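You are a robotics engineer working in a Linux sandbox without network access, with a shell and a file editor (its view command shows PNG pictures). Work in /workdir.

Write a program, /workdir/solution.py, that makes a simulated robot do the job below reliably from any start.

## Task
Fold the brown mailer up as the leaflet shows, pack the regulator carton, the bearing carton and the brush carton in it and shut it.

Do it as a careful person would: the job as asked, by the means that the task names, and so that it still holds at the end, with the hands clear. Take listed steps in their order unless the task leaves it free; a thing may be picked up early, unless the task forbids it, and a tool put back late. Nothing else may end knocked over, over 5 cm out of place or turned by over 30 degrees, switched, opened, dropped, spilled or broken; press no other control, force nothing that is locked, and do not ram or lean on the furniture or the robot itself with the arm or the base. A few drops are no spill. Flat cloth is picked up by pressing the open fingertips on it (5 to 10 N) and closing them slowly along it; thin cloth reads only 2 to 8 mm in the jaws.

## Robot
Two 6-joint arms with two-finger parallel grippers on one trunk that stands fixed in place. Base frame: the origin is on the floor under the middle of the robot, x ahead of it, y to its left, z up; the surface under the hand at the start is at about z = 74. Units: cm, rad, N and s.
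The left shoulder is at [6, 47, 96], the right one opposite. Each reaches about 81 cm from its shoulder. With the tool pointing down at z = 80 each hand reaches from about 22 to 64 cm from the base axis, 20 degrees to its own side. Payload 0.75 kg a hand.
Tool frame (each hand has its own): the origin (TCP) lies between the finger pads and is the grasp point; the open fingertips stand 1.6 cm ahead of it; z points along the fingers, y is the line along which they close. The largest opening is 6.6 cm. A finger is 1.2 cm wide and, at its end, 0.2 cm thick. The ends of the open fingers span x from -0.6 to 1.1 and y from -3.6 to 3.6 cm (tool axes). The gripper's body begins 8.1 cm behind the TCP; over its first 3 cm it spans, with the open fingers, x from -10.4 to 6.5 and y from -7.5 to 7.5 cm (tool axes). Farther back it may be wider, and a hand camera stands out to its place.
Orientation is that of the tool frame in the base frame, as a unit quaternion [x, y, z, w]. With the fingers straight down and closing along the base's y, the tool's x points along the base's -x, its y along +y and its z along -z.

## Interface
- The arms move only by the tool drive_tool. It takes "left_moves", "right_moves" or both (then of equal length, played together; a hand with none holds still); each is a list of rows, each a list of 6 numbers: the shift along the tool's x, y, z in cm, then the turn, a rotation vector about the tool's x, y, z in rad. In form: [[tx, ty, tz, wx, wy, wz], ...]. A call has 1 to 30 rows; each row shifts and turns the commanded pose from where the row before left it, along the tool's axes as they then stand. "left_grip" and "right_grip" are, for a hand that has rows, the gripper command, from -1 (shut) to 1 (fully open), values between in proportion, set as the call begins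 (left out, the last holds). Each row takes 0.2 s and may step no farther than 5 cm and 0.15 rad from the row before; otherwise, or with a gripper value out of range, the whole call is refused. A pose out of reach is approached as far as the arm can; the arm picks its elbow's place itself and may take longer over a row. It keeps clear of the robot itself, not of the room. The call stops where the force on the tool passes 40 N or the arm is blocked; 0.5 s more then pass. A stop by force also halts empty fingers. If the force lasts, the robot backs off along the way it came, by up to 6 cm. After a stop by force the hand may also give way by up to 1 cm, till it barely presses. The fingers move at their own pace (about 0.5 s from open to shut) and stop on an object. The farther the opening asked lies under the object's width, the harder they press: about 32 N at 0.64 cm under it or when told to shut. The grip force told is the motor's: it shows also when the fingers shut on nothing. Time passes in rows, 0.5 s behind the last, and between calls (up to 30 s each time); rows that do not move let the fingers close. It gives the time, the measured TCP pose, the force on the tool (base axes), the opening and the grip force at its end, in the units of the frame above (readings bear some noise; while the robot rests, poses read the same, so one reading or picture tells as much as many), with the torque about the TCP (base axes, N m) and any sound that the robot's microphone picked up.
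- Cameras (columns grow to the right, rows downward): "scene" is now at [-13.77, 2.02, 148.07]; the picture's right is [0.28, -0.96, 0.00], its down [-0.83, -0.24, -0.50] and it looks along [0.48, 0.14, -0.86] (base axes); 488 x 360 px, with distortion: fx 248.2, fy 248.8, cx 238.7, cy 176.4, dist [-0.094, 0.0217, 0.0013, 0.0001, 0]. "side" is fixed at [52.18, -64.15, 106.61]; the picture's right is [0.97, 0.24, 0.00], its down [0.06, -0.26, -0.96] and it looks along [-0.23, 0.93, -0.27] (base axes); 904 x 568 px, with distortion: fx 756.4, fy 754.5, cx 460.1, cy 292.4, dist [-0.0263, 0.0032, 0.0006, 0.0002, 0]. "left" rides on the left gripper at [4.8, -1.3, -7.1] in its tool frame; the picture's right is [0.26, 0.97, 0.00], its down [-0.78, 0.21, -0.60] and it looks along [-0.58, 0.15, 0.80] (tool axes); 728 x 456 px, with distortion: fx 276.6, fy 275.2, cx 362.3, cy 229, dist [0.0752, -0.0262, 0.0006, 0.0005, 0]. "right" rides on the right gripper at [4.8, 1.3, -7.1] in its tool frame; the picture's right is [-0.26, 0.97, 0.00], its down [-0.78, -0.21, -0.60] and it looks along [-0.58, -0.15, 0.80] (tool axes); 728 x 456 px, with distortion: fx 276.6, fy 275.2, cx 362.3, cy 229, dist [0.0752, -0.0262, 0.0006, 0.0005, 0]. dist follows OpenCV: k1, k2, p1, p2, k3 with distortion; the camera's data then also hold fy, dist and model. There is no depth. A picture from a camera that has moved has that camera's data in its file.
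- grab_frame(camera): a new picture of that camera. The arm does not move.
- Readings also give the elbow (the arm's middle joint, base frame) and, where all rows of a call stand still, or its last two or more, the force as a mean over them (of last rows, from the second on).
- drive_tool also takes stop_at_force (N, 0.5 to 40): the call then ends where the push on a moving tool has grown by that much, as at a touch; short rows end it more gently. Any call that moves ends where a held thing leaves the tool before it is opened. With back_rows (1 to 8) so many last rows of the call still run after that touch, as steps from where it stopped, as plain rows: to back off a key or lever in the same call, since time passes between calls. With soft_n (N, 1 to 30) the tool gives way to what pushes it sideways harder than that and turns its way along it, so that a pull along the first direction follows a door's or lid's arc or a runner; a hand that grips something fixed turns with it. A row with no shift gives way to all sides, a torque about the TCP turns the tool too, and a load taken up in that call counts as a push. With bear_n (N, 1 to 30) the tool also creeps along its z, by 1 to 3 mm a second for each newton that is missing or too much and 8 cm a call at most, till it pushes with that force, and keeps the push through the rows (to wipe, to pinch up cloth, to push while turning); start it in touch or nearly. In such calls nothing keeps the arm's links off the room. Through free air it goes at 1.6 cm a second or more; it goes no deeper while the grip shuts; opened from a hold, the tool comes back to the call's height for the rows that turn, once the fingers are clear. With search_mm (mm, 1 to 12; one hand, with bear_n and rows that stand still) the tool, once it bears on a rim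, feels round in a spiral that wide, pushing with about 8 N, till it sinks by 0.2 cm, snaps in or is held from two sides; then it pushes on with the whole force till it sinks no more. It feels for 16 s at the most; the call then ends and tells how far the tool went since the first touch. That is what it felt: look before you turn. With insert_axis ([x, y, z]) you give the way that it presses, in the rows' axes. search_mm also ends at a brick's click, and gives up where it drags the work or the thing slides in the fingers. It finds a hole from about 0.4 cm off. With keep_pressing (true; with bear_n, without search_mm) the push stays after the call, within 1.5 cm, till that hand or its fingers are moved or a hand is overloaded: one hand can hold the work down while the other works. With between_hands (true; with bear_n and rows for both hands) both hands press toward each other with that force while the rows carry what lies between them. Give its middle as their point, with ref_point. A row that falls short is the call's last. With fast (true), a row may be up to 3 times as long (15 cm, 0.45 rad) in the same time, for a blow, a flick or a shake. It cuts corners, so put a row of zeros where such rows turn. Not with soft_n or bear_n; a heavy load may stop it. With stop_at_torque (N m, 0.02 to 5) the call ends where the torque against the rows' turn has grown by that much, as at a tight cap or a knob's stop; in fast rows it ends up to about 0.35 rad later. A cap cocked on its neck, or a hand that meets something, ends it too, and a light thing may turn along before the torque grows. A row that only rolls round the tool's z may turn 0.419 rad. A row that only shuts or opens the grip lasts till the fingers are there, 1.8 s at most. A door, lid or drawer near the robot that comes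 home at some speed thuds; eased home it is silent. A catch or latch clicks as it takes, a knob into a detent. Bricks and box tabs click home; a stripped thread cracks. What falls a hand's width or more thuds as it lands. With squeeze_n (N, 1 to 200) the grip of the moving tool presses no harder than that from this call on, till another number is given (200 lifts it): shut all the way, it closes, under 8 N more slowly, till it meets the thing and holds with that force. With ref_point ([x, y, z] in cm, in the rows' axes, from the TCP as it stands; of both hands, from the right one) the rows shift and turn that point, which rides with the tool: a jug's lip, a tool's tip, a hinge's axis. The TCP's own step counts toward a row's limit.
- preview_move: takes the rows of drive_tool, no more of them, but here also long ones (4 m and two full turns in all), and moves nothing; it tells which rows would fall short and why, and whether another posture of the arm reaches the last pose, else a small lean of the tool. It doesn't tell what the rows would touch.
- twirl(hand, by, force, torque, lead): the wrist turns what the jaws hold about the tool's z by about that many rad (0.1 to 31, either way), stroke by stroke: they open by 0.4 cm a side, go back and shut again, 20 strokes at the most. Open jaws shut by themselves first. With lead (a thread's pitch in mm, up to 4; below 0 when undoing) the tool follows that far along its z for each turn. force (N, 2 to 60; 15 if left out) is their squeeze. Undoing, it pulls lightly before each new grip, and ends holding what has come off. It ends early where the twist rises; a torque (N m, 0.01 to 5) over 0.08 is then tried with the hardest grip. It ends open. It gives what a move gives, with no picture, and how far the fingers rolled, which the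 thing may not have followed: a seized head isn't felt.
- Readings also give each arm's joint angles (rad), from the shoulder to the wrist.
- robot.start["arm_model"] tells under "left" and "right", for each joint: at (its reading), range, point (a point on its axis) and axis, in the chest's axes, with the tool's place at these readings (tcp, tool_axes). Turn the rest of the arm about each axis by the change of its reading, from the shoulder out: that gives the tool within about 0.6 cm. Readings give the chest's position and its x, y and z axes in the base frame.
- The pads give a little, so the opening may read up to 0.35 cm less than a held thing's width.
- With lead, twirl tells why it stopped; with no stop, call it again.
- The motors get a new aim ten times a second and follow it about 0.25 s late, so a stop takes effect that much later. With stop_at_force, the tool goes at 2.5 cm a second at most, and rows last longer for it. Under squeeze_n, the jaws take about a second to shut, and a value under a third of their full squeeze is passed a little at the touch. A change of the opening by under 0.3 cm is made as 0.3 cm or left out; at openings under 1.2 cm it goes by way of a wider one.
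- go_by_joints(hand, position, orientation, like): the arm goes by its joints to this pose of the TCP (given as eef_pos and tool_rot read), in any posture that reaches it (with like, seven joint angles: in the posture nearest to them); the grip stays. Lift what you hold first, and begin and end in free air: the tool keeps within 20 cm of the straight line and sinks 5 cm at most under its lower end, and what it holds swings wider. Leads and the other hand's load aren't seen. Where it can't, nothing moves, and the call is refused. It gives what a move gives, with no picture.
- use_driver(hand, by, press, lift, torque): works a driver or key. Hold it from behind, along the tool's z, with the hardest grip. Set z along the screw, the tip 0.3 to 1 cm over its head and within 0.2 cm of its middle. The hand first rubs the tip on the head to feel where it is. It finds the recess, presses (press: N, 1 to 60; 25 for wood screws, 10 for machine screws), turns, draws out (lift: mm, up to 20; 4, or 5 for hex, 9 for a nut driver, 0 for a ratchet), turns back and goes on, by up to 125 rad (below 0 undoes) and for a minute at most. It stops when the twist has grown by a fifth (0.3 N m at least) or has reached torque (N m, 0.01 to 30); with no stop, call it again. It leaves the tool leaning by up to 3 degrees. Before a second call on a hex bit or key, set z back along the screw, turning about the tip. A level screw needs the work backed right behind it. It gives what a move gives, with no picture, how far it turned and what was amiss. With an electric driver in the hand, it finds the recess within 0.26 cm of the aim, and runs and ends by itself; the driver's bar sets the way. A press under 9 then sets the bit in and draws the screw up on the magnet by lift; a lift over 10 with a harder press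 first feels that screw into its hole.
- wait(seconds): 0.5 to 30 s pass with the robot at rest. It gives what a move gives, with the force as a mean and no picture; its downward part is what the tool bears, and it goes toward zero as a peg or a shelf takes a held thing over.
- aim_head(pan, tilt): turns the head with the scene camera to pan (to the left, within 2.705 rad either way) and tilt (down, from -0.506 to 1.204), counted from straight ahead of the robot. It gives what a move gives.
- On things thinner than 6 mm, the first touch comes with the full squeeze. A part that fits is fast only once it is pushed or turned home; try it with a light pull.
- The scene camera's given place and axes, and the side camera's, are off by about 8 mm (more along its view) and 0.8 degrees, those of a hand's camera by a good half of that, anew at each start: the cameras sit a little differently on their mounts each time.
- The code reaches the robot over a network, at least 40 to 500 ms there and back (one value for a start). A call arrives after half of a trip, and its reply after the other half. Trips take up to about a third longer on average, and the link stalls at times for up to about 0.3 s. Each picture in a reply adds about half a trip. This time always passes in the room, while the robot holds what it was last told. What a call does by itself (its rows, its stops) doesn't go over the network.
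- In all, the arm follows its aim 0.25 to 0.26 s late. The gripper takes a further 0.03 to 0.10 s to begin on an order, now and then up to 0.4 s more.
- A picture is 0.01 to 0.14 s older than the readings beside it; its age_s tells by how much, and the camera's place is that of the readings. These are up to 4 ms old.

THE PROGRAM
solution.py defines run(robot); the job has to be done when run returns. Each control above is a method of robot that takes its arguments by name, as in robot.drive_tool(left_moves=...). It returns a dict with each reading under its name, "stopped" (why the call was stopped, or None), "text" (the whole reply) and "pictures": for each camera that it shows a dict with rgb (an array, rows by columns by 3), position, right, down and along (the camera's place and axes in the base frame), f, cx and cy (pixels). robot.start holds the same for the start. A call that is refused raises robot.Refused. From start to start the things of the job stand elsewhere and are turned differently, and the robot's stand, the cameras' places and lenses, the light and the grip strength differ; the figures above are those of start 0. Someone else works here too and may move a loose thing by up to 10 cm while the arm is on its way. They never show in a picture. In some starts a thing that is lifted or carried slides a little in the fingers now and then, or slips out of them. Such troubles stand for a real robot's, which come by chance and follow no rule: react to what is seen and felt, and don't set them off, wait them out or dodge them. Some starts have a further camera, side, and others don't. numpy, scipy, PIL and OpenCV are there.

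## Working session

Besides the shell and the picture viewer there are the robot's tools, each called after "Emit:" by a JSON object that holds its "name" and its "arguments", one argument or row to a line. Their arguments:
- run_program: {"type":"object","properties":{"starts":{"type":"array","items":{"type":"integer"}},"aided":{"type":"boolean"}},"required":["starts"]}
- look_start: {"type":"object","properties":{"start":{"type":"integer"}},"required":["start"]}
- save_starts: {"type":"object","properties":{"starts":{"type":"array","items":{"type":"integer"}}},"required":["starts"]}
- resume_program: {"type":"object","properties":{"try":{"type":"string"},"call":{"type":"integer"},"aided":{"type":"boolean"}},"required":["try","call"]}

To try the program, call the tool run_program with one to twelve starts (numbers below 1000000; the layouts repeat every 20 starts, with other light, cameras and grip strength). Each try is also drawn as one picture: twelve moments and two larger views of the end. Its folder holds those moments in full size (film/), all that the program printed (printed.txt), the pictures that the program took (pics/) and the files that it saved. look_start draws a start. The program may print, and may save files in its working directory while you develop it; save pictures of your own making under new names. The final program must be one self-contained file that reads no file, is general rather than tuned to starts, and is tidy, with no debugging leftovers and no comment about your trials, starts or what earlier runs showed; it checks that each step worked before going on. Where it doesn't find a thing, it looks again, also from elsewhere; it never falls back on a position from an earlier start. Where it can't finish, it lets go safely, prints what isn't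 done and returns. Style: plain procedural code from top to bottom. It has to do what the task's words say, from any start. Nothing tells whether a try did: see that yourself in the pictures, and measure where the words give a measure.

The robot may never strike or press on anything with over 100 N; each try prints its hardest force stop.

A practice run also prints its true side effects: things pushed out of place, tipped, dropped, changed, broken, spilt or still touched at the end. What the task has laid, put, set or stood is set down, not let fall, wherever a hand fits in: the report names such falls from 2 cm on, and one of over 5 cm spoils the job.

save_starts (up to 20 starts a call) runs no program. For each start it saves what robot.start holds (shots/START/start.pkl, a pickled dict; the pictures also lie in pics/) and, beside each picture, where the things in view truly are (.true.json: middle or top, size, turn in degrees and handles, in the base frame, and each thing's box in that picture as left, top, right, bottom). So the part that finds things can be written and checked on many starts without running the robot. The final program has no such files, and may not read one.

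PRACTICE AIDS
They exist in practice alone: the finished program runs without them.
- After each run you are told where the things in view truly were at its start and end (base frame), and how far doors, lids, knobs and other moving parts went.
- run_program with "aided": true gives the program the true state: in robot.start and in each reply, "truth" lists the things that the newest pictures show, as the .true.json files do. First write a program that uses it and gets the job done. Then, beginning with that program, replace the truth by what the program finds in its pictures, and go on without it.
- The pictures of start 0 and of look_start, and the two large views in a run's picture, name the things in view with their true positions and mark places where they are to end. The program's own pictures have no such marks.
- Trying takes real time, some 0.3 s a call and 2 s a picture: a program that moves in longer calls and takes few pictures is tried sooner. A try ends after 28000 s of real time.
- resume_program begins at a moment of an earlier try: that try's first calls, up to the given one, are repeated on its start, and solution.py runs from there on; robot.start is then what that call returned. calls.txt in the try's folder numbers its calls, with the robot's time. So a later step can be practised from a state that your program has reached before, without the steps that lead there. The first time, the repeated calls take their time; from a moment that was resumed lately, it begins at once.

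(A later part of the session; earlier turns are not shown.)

Emit:
{"name": "run_program", "arguments": {
  "starts": [0,10],
  "aided": true
}}

```text
start 0: the program ran to its end; ended at 535 s after 280 calls; force stops 2, the hardest at 50 N; side effects: none; picture: runs/051_start0/film.png
truly, at the start (base frame, cm): brown mailer middle [28.9, 13.6, 74.1], turned -48.0 degrees; regulator carton middle [49.3, -6.3, 75.0], turned 87.0 degrees; brown mailer inside top [29.2, 13.8, 74.3], turned -48.0 degrees; bearing carton middle [58.9, 16.7, 74.8], turned 136.0 degrees; brush carton middle [57.7, 5.0, 74.8], turned -144.0 degrees; brown mailer right front ear middle [29.6, -0.6, 74.1], turned to -0.0 degrees (shut 90.0, open 0.0); brown mailer right inner wall middle [42.2, -1.1, 74.1], turned to 0.0 degrees (shut 90.0, open 0.0); brown mailer right wall top middle [39.7, 1.6, 74.1], turned to 0.0 degrees (shut 90.0, open 0.0); brown mailer right outer wall middle [37.2, 4.4, 74.1], turned to -0.0 degrees (shut 90.0, open 0.0); brown mailer left lid wing middle [35.5, 33.3, 74.1], turned to 0.0 degrees (shut 90.0, open 0.0); brown mailer left back ear middle [28.2, 27.8, 74.1], turned to 0.0 degrees (shut 90.0, open 0.0); brown mailer lid middle [42.4, 25.6, 74.1], turned to -0.0 degrees (shut 90.0, open 0.0); brown mailer back wall middle [35.7, 19.7, 74.1], turned to -0.0 degrees (shut 90.0, open 0.0); brown mailer front wall middle [22.2, 7.5, 74.1], turned to 0.0 degrees (shut 90.0, open 0.0); brown mailer tuck flap middle [48.7, 31.4, 74.1], turned to -0.0 degrees (shut 90.0, open 0.0); brown mailer left outer wall middle [20.7, 22.7, 74.1], turned to -0.0 degrees (shut 90.0, open 0.0)
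truly, at the end (base frame, cm): brown mailer middle [38.6, 16.9, 74.1], turned -99.0 degrees; regulator carton middle [55.3, -6.4, 75.0], turned 39.0 degrees; brown mailer inside top [39.0, 16.8, 74.3], turned -99.0 degrees; bearing carton middle [59.4, 14.6, 74.8], turned 149.0 degrees; brush carton middle [58.7, 5.2, 74.8], turned 151.0 degrees; brown mailer front wall middle [32.5, 17.8, 77.5], turned to 82.2 degrees (shut 90.0, open 0.0); brown mailer right front ear middle [30.6, 6.9, 77.4], turned to -7.1 degrees (shut 90.0, open 0.0); brown mailer right inner wall middle [35.6, -2.5, 75.4], turned to 19.4 degrees (shut 90.0, open 0.0); brown mailer left front ear middle [36.3, 26.0, 77.8], turned to 85.2 degrees (shut 90.0, open 0.0); brown mailer right outer wall middle [36.7, 4.7, 74.2], turned to 0.2 degrees (shut 90.0, open 0.0); brown mailer back wall middle [44.3, 16.0, 77.6], turned to 88.4 degrees (shut 90.0, open 0.0); brown mailer right wall top middle [36.2, 0.9, 74.2], turned to 1.1 degrees (shut 90.0, open 0.0); brown mailer lid middle [44.6, 15.9, 86.5], turned to -0.5 degrees (shut 90.0, open 0.0); brown mailer right lid wing middle [43.0, 5.8, 86.5], turned to 0.1 degrees (shut 90.0, open 0.0); brown mailer right back ear middle [43.6, 5.1, 77.4], turned to -21.6 degrees (shut 90.0, open 0.0); brown mailer left back ear middle [43.1, 24.9, 77.5], turned to 85.9 degrees (shut 90.0, open 0.0)
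truly, parts that move: brown mailer right front ear turns from 90 (shut) to 0 (open) degrees: -0 at the start, -19 to 0.5 on the way, -7.1 at the end; brown mailer right inner wall turns from 90 (shut) to 0 (open) degrees: 0 at the start, 0 to 46.3 on the way, 19.4 at the end; brown mailer right wall top turns from 90 (shut) to 0 (open) degrees: 0 at the start, -1.1 to 1.7 on the way, 1.1 at the end; brown mailer right outer wall turns from 90 (shut) to 0 (open) degrees: -0 at the start, -0.2 to 2.4 on the way, 0.2 at the end; brown mailer left lid wing turns from 90 (shut) to 0 (open) degrees: 0 at the start, -1 to 1.1 on the way, -0.9 at the end; brown mailer left back ear turns from 90 (shut) to 0 (open) degrees: 0 at the start, -51.3 to 169.3 on the way, 85.9 at the end; brown mailer lid turns from 90 (shut) to 0 (open) degrees: -0 at the start, -1.1 to 10.6 on the way, -0.5 at the end; brown mailer back wall turns from 90 (shut) to 0 (open) degrees: -0 at the start, -0.1 to 155.9 on the way, 88.4 at the end

start 10: the program ran to its end; ended at 902 s after 451 calls; force stops 11, the hardest at 59 N; side effects: mailer front is still touched; picture: runs/051_start10/film.png
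truly, at the start (base frame, cm): brown mailer middle [35.5, 1.3, 74.1], turned -93.0 degrees; regulator carton middle [36.8, -30.8, 75.0], turned 1.0 degrees; brown mailer inside top [35.9, 1.3, 74.3], turned -93.0 degrees; bearing carton middle [62.8, -21.8, 74.8], turned 87.0 degrees; brush carton middle [48.1, -28.0, 74.8], turned 67.0 degrees; brown mailer front wall middle [26.4, 1.7, 74.1], turned to -0.0 degrees (shut 90.0, open 0.0); brown mailer back wall middle [44.6, 0.9, 74.1], turned to -0.0 degrees (shut 90.0, open 0.0); brown mailer right outer wall middle [34.9, -10.9, 74.1], turned to -0.0 degrees (shut 90.0, open 0.0); brown mailer left outer wall middle [36.0, 13.6, 74.1], turned to -0.0 degrees (shut 90.0, open 0.0); large heat sink middle [39.2, -43.3, 75.4], turned -84.0 degrees; brown mailer right front ear middle [26.0, -9.3, 74.1], turned to -0.0 degrees (shut 90.0, open 0.0); brown mailer right back ear middle [43.9, -10.1, 74.1], turned to 0.0 degrees (shut 90.0, open 0.0); brown mailer left front ear middle [27.0, 12.7, 74.1], turned to -0.0 degrees (shut 90.0, open 0.0); lead frame middle [49.9, -44.6, 74.4], turned -98.0 degrees; brown mailer left back ear middle [44.9, 11.9, 74.1], turned to 0.0 degrees (shut 90.0, open 0.0); brown mailer right wall top middle [34.8, -14.7, 74.1], turned to 0.0 degrees (shut 90.0, open 0.0)
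truly, at the end (base frame, cm): brown mailer middle [24.7, 3.3, 73.7], turned -90.0 degrees; regulator carton middle [35.9, -2.1, 75.0], turned -165.0 degrees; brown mailer inside top [25.1, 3.3, 73.9], turned -90.0 degrees; bearing carton middle [35.2, -7.7, 74.8], turned 21.0 degrees; brush carton middle [37.4, -10.4, 75.8], turned 20.0 degrees; brown mailer left lid wing middle [25.8, 13.5, 84.5], turned to 14.1 degrees (shut 90.0, open 0.0); brown mailer right lid wing middle [26.2, -7.0, 84.9], turned to 1.0 degrees (shut 90.0, open 0.0); brown mailer left wall top middle [24.0, 17.2, 78.7], turned to 55.4 degrees (shut 90.0, open 0.0); brown mailer left inner wall middle [23.8, 14.1, 80.4], turned to 57.0 degrees (shut 90.0, open 0.0); brown mailer right wall top middle [24.0, -10.2, 79.2], turned to 30.3 degrees (shut 90.0, open 0.0); brown mailer right inner wall middle [23.7, -7.1, 80.7], turned to 80.1 degrees (shut 90.0, open 0.0); brown mailer left back ear middle [27.8, 11.9, 77.9], turned to 87.4 degrees (shut 90.0, open 0.0); brown mailer left outer wall middle [24.4, 14.7, 76.0], turned to 42.0 degrees (shut 90.0, open 0.0); brown mailer right back ear middle [27.9, -5.6, 77.9], turned to 80.6 degrees (shut 90.0, open 0.0); brown mailer right outer wall middle [24.4, -7.8, 76.3], turned to 48.5 degrees (shut 90.0, open 0.0); brown mailer left front ear middle [20.8, 12.1, 76.7], turned to 82.8 degrees (shut 90.0, open 0.0)
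truly, parts that move: brown mailer front wall turns from 90 (shut) to 0 (open) degrees: -0 at the start, -0 to 146.7 on the way, 80.8 at the end; brown mailer back wall turns from 90 (shut) to 0 (open) degrees: -0 at the start, -0.2 to 153 on the way, 81.4 at the end; brown mailer right outer wall turns from 90 (shut) to 0 (open) degrees: -0 at the start, -0.3 to 90.5 on the way, 48.5 at the end; brown mailer left outer wall turns from 90 (shut) to 0 (open) degrees: -0 at the start, -0.1 to 90.5 on the way, 42 at the end; brown mailer right front ear turns from 90 (shut) to 0 (open) degrees: -0 at the start, -20.3 to 167.7 on the way, 86.3 at the end; brown mailer right back ear turns from 90 (shut) to 0 (open) degrees: 0 at the start, -41.9 to 158 on the way, 80.6 at the end; brown mailer left front ear turns from 90 (shut) to 0 (open) degrees: -0 at the start, -20.3 to 163.4 on the way, 82.8 at the end; brown mailer left back ear turns from 90 (shut) to 0 (open) degrees: 0 at the start, -41.9 to 170.8 on the way, 87.4 at the end
```

```bash
cd /workdir; cut -c1-200 runs/051_start0/log.txt | sed -n '/MARK sh/,$p' | sed "s/'//g;s/  */ /g" | grep -v "^ down"
```

```text
MARK sh 85 t 134.9
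steady 15 14 -3 0 90
 view 18 left points=75.0 share=0.6 [ 28.85 13.77 -48.05] err [-0.05 0.17 -0.05]
 97 squeezed [-0.18 -0.22 0.13] w 5.07 11.0 [28.9, 13.6, 74.2] -48.0 0 rwt=1.2
 98 48 [-0.05 0.13 0.1 ] w 5.07 12.8 [28.9, 13.6, 74.2] -48.0 0 rwt=1.2 tf=47.7
 99 set [28.9, 13.6, 74.2] -48.0 0 rwt=1.3 tf=17.3
 view 19 left points=33.0 share=0.4 [ 28.83 13.8 -48.07] err [-0.07 0.2 -0.07]
 107 squeezed [-0.06 -0.14 0.13] w 5.71 12.8 [28.9, 13.6, 74.2] -48.0 0 rwt=1.3 tf=11.9
 108 48 [ 0.09 -0.33 -0.28] w 5.63 10.7 [28.9, 13.6, 74.2] -48.0 0 rwt=1.3 tf=60.0
 109 set [28.9, 13.6, 74.2] -48.0 0 rwt=1.4 tf=26.1
 110 low [28.9, 13.6, 74.2] -48.0 0 rwt=1.4 tf=26.2
 112 pinch 0.22 [29.0, 13.6, 74.2] -48.0 0 rwt=1.4 tf=87.6
MARK k0 114 t 197.7
 115 ramp [28.8, 13.5, 74.9] -48.0 3 rwt=1.2 row=0.5 l=4.7 bw=3.5 tf=82.1 rbe=0.5
 116 carried [29.9, 17.2, 74.9] -89.0 4 rwt=1.2 l=5.4 bw=3.9 tf=80.8 rbe=0.5
 view 20 scene points=175.0 share=0.7 [ 30.14 17.26 -88.67] err [0.24 0.06 0.33]
 view 21 right points=79.0 share=0.5 back=13.1 lid=1.8 [ 29.92 17.19 -89.4 ] err [ 0.02 -0.01 -0.4 ]
 122 held [30.0, 17.2, 74.2] -89.0 0 rfe=0.5 riw=0.3 rwt=1.1 l=7.9 bw=9.6 fw=1.3 tf=76.7 rbe=0.5
 130 103 18.2 [30.0, 17.2, 74.1] -89.0 0 rfe=0.5 riw=0.3 rwt=1.1 l=6.0 bw=98.8 fw=1.2 tf=-13.0 rbe=0.5
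 132 125 18.2 [30.0, 17.2, 74.1] -89.0 0 rfe=0.5 riw=0.3 rwt=1.1 l=5.3 bw=121.2 fw=1.2 tf=-14.5 rbe=0.5
 136 66 18.2 [30.0, 17.2, 74.2] -89.0 0 rfe=0.5 riw=0.3 rwt=1.2 l=3.1 bw=64.4 fw=1.2 tf=45.2 rbe=0.5
 138 let go [30.0, 17.2, 74.1] -89.0 0 rfe=0.5 riw=0.3 rwt=1.1 l=3.2 bw=63.9 fw=1.2 tf=46.2 rbe=0.5
 139 carried [39.1, 7.6, 74.2] -90.0 1 rfe=0.5 riw=0.3 rwt=1.1 row=0.6 l=3.5 bw=63.8 fw=1.2 tf=48.5 rbe=0.5
 140 free [39.1, 7.6, 74.1] -90.0 0 rfe=0.5 riw=0.3 rwt=1.1 row=0.4 l=0.9 bw=53.1 fw=1.2 tf=12.3 rbe=0.5
 view 22 scene points=241.0 share=0.8 [ 39.01 7.58 -90.16] err [-0.09 -0.02 -0.16]
MARK g0 142 t 247.6
 view 23 right points=180.0 share=0.6 back=52.0 innerR=2.5 [ 38.92 7.71 -90.31] err [-0.18 0.11 -0.31]
 151 squeezed [ 0.15 -0.07 0.09] w 5.6 11.8 [39.1, 7.6, 74.2] -90.0 0 rfe=0.5 riw=0.4 rwt=-0.4 l=0.9 bw=53.1 fw=1.1 tf=12.2 rbe=0.5
 152 48 [-0.33 0. 0.35] w 5.57 10.4 [39.1, 7.6, 74.2] -90.0 0 rfe=0.5 riw=46.3 l=0.9 bw=53.1 fw=1.1 tf=12.2 rbe=0.5
 153 set [39.1, 7.6, 74.1] -90.0 0 rfe=0.5 riw=13.9 rwt=-1.1 l=0.9 bw=52.2 fw=1.1 tf=12.2 rbe=0.5
 view 24 right points=189.0 share=0.6 back=50.8 innerR=12.4 [ 38.94 7.64 -90.17] err [-0.16 0.04 -0.17]
 view 25 left points=186.0 share=0.6 back=50.8 innerL=0.9 [ 38.91 7.52 -90.3 ] err [-0.19 -0.08 -0.3 ]
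 164 squeezed [-0.06 -0.12 0.1 ] w 6.22 11.5 [39.1, 7.6, 74.2] -90.0 0 rfe=0.5 riw=13.9 rwt=-1.1 l=0.7 bw=52.2 fw=1.1 tf=12.2 lwt=-0.3 liw=0.5 lfe=0.4 rbe=0.5
 165 48 [ 0.35 -0.01 0.21] w 6.19 10.7 [39.1, 7.6, 74.2] -90.0 0 rfe=0.5 riw=13.9 rwt=-1.0 l=0.7 bw=52.2 fw=1.0 tf=12.2 liw=46.8 lfe=0.4 rbe=0.5
 166 set [39.1, 7.7, 74.2] -90.0 0 rfe=0.5 riw=13.9 rwt=-1.0 row=0.3 l=0.7 bw=52.2 fw=1.0 tf=12.2 lwt=-1.4 liw=13.8 lfe=0.4 rbe=0.4
 view 26 left points=191.0 share=0.7 back=50.6 innerL=12.0 [ 38.91 7.58 -90.42] err [-0.19 -0.12 -0.42]
 view 27 left points=187.0 share=0.6 back=50.6 front=0.3 [ 38.9 7.58 -90.41] err [-0.2 -0.12 -0.41]
 178 squeezed [ 0.02 -0.18 0.13] w 5.68 10.7 [39.0, 7.7, 74.2] -90.0 0 rfe=0.5 riw=14.0 rwt=-1.0 l=0.7 bw=51.6 tf=12.2 lwt=-1.3 liw=14.0 lfe=0.4 rbe=0.4
 179 48 [-0.08 0.56 0.32] w 5.66 12.0 [39.0, 7.7, 74.1] -90.0 0 rfe=0.5 riw=14.0 rwt=-1.0 l=0.7 bw=51.6 fw=46.6 tf=12.2 lwt=-1.3 liw=14.0 lfe=0.4 rbe=0.4
 180 set [39.0, 7.7, 74.1] -90.0 0 rfe=0.5 riw=14.0 rwt=-1.0 row=0.5 l=0.7 bw=49.1 fw=13.7 tf=12.2 low=0.5 lwt=-1.3 liw=14.0 lfe=0.4 rbe=0.4
 view 28 left points=174.0 share=0.6 back=48.2 front=13.3 [ 38.77 7.65 -90.45] err [-0.23 -0.05 -0.45]
MARK g 183 t 341.7
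 view 29 right points=165.0 share=0.6 back=47.5 front=12.5 [ 38.83 7.74 -90.28] err [-0.17 0.04 -0.28]
 view 30 left points=154.0 share=0.5 back=48.4 lid=0.9 [ 38.78 7.63 -90.46] err [-0.22 -0.07 -0.46]
 194 152 [39.0, 7.7, 74.1] -90.0 0 rfe=0.5 riw=14.0 rwt=1.5 llw=1.1 lbe=-3.6 l=1.7 bw=138.9 fw=13.7 tf=12.0 lwt=-1.3 liw=14.0 lfe=0.4 rbe=-4.4
 196 14 138 [-4.1 0.8 4.5] F [8.5, -1.8, 4.7] [39.0, 7.7, 74.2] -90.0 0 rfe=0.5 lbe=-12.9 bw=142.9 fw=13.7 lfe=0.4 rbe=-12.9
 197 22 140 [-4.1 0.5 4.3] F [10.3, 0.5, 13.8] [39.0, 7.7, 74.1] -90.0 0 rfe=0.5 lbe=-17.1 bw=145.3 fw=13.7 lfe=0.4 rbe=-17.1
 198 28 142 [-4.1 0.4 4. ] F [13.8, -1.7, 15.9] [38.9, 7.7, 74.1] -90.0 0 rfe=0.5 lbe=-22.7 bw=147.7 fw=13.7 lfe=0.4 rbe=-22.7
 199 31 145 [-4.1 0.2 3.8] F [15.9, -1.2, 19.3] [38.9, 7.7, 74.1] -90.0 0 rfe=0.5 lbe=-28.4 bw=149.8 fw=13.7 lfe=0.4 rbe=-28.4
 200 31 147 [-4.1 0.1 3.7] F [15.7, -1.2, 20.4] [38.9, 7.7, 74.1] -90.0 0 rfe=0.5 lbe=-34.1 bw=151.2 fw=13.7 lfe=0.4 rbe=-34.1
 201 31 149 [-4.1 -0. 3.5] F [14.4, -2.3, 18.8] [38.9, 7.7, 74.1] -90.0 0 rfe=0.5 lbe=-41.4 bw=153.1 fw=13.7 lfe=0.4 rbe=-41.4
 202 31 151 [-4.1 -0.2 3.2] F [15.2, -4.2, 18.2] [38.9, 7.7, 74.1] -90.0 0 rfe=0.5 lbe=-51.3 bw=155.9 fw=13.7 lfe=0.4 rbe=-51.3
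 202 top [38.9, 7.7, 74.1] -90.0 0 rfe=0.5 riw=14.0 rwt=1.6 llw=1.1 lbe=-51.3 l=1.7 bw=155.9 fw=13.7 tf=12.0 lwt=-1.3 liw=14.0 lfe=0.4 rbe=-51.3
 203 free [38.9, 7.7, 74.2] -90.0 0 rfe=0.5 riw=14.0 rwt=1.6 llw=-1.0 lbe=-30.0 l=-1.1 bw=78.8 fw=13.7 tf=9.9 lwt=-1.3 liw=14.0 lfe=0.4 rbe=-30.0
MARK d 204 t 375.8
 view 31 left points=147.0 share=0.5 back=79.6 front=13.4 backearL=-31.1 [ 38.67 7.64 -89.98] err [-0.23 -0.06 0.02]
 213 40 [38.9, 7.7, 74.2] -90.0 1 rfe=0.4 riw=14.1 rwt=1.7 row=0.5 llw=-1.0 lbe=-30.0 l=-1.1 bw=79.7 fw=41.6 tf=9.9 lwt=-1.2 liw=14.2 lfe=0.4 rbe=-30.0
 214 110 [38.9, 7.7, 74.2] -90.0 1 rfe=-1.5 riw=14.1 rwt=1.7 row=0.4 llw=-1.0 lbe=-30.0 l=-1.0 bw=83.0 fw=98.7 tf=9.9 lwt=-1.2 liw=14.2 lfe=0.4 rbe=-30.0
 215 free [38.9, 7.7, 74.1] -90.0 0 rfe=-1.4 riw=14.1 rwt=1.7 llw=-1.0 lbe=-30.0 l=-1.0 bw=83.0 fw=47.7 tf=9.9 lwt=-1.2 liw=14.2 lfe=0.4 rbe=-29.9
 217 150 [38.9, 7.7, 74.1] -90.0 0 rfe=-1.4 riw=14.1 rwt=1.7 llw=-1.0 lbe=-30.0 l=-1.0 bw=83.0 fw=135.6 tf=9.9 lwt=-1.2 liw=14.2 lfe=-0.6 rbe=-29.9
 219 14 142 [ 3.9 -0.7 4. ] F [-4.9, -3.7, 5.4] [38.9, 7.7, 74.1] -90.0 0 rfe=-12.5 lbe=-30.0 bw=83.0 fw=142.9 lfe=-12.4 rbe=-29.9
 220 22 143 [ 3.9 -0.7 3.9] F [-8.2, -4.8, 8.5] [38.9, 7.7, 74.1] -90.0 0 rfe=-15.2 lbe=-30.0 bw=83.0 fw=144.4 lfe=-15.2 rbe=-29.9
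 221 28 144 [ 3.9 -0.5 3.8] F [-11.4, -4.1, 12.5] [38.9, 7.7, 74.1] -90.0 0 rfe=-19.0 lbe=-30.0 bw=83.0 fw=146.2 lfe=-19.0 rbe=-29.9
 221 top [38.9, 7.7, 74.1] -90.0 0 rfe=-19.0 riw=14.1 rwt=1.7 llw=-1.0 lbe=-30.0 l=-1.0 bw=83.0 fw=146.2 tf=9.9 lwt=-1.2 liw=14.2 lfe=-19.0 rbe=-29.9
 222 free [38.9, 7.7, 74.1] -90.0 0 rfe=-7.2 riw=14.1 rwt=1.7 llw=-1.0 lbe=-30.0 l=-1.0 bw=83.0 fw=81.9 tf=9.9 lwt=-1.2 liw=14.2 lfe=-7.2 rbe=-29.9
MARK f 222 t 414.5
 view 32 left points=153.0 share=0.5 back=83.3 front=81.4 backearL=-30.4 frontearL=-7.2 [ 38.72 7.65 -90.18] err [-0.18 -0.05 -0.18]
 228 30 [38.9, 7.7, 74.2] -90.0 0 lbe=20.9 bw=83.0 rbe=-29.9
 229 90 [38.9, 7.7, 74.2] -90.0 0 lbe=82.8 bw=83.0 rbe=-29.9
 230 135 [38.9, 7.7, 74.2] -90.0 0 lbe=137.5 bw=78.7 rbe=-29.9
 231 160 [38.9, 7.7, 74.2] -90.0 0 lbe=169.3 bw=78.6 rbe=-29.9
 232 free [38.9, 7.7, 74.2] -90.0 0 lbe=86.2 bw=78.6 rbe=-29.9
 235 30 [38.9, 7.7, 74.2] -90.0 0 rfe=-7.2 fw=86.6 lfe=19.3
 236 90 [38.9, 7.7, 74.2] -90.0 0 rfe=-7.2 fw=86.0 lfe=81.0
 237 135 [38.9, 7.7, 74.1] -90.0 0 rfe=-7.2 fw=72.8 lfe=135.3
 238 160 [38.9, 7.7, 74.1] -90.0 0 rfe=-7.2 fw=66.8 lfe=165.8
 239 free [38.9, 7.7, 74.1] -90.0 0 rfe=-7.2 fw=66.8 lfe=85.7
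MARK e2 239 t 453.8
 view 33 left points=177.0 share=0.5 back=78.9 front=66.7 [ 38.7 7.85 -90.29] err [-0.2 0.15 -0.29]
244 l aim [-5. -6.15 4.8 ] err [-0.29 -0.49 1.55] F [-4. -4. 9.] w 4.09 stopped in row 4 (left hand): the force on the tool passed its limit at 50 N (the readings are from after the 
245 l aim [-5. -5.65 4.8 ] err [ 0.05 -0.54 2.2 ] F [ 1. 2. -1.] w 0.87 stopped in row 2 (left hand): the force on the tool passed its limit at 42 N (the readings are from after the 
 245 held 0.87 [39.4, 7.4, 74.1] -91.0 0 rfe=-7.2 riw=14.4 rwt=1.1 llw=-0.9 lbe=86.1 l=-0.9 bw=78.8 fw=82.3 tf=9.9 low=0.3 lwt=-1.1 liw=14.3 lfe=85.6 rbe=-29.9
 246 pressed [39.4, 7.4, 74.1] -91.0 0 rfe=-7.2 riw=14.4 rwt=1.1 llw=-0.9 lbe=86.1 l=-0.9 bw=78.8 fw=74.8 tf=9.9 low=0.3 lwt=-1.1 liw=14.3 lfe=85.6 rbe=-29.9
 view 34 right points=85.0 share=0.3 back=79.1 backearR=-30.0 frontearR=-13.4 [ 39. 7.3 -90.29] err [-0.4 -0.1 0.71]
 252 30 [38.0, 8.5, 74.1] -100.0 0 lbe=86.1 bw=83.2 rbe=-14.5
 253 90 [37.4, 11.8, 74.2] -105.0 0 lbe=86.0 bw=91.2 rbe=-9.3
 254 135 [37.9, 14.8, 74.3] -101.0 1 lbe=86.0 bw=91.0 rbe=-12.5
 255 160 [38.1, 15.5, 74.2] -98.0 0 lbe=85.9 bw=90.5 rbe=-21.4
 256 free [38.1, 15.5, 74.1] -98.0 0 lbe=85.9 bw=90.5 rbe=-21.6
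 259 30 [38.1, 15.5, 74.1] -98.0 0 rfe=-7.1 fw=84.4 lfe=85.3
 260 90 [38.1, 15.5, 74.1] -98.0 0 rfe=-7.1 fw=84.3 lfe=85.3
 261 135 [38.1, 15.5, 74.1] -98.0 0 rfe=-7.1 fw=84.3 lfe=85.3
 262 160 [38.1, 15.5, 74.1] -98.0 0 rfe=-7.1 fw=84.2 lfe=85.3
 263 free [38.1, 15.5, 74.1] -98.0 0 rfe=-7.1 fw=84.1 lfe=85.3
MARK e4 263 t 504.4
 view 35 right points=42.0 share=0.2 back=74.4 [ 36.68 8.44 -95.33] err [-1.42 -7.06 2.67]
 267 low [38.4, 16.2, 74.1] -98.0 0 riw=19.5 rwt=1.3 row=0.7 bw=88.9 fw=82.9 low=0.3 lwt=-1.1 liw=14.4
 269 pinch 0.0 [16.3 -2.2 4.1] [38.4, 16.2, 74.1] -98.0 0 riw=19.5 rwt=1.3 row=0.7 bw=88.9 fw=82.9 low=0.3 lwt=-1.1 liw=14.4
 272 low [38.5, 16.8, 74.2] -99.0 0 riw=20.4 rwt=1.7 row=2.4 bw=88.4 fw=82.3 low=0.3 lwt=-1.1 liw=14.4
 274 pinch 0.0 [16.2 -2.1 4.1] [38.6, 16.9, 74.1] -99.0 0 riw=19.4 rwt=1.1 bw=88.4 fw=82.2 low=0.3 lwt=-1.1 liw=14.4
 277 low [38.6, 16.9, 74.1] -99.0 0 riw=19.4 rwt=1.1 bw=88.4 fw=82.2 low=0.3 lwt=-1.1 liw=14.4
 279 pinch 0.0 [16.4 -2.2 4.1] [38.6, 16.9, 74.1] -99.0 0 riw=19.4 rwt=1.1 bw=88.4 fw=82.2 low=0.3 lwt=-1.1 liw=14.4
FAILED [(stage_i, 29), (raise_side, 103)] ValueError(no side)
```

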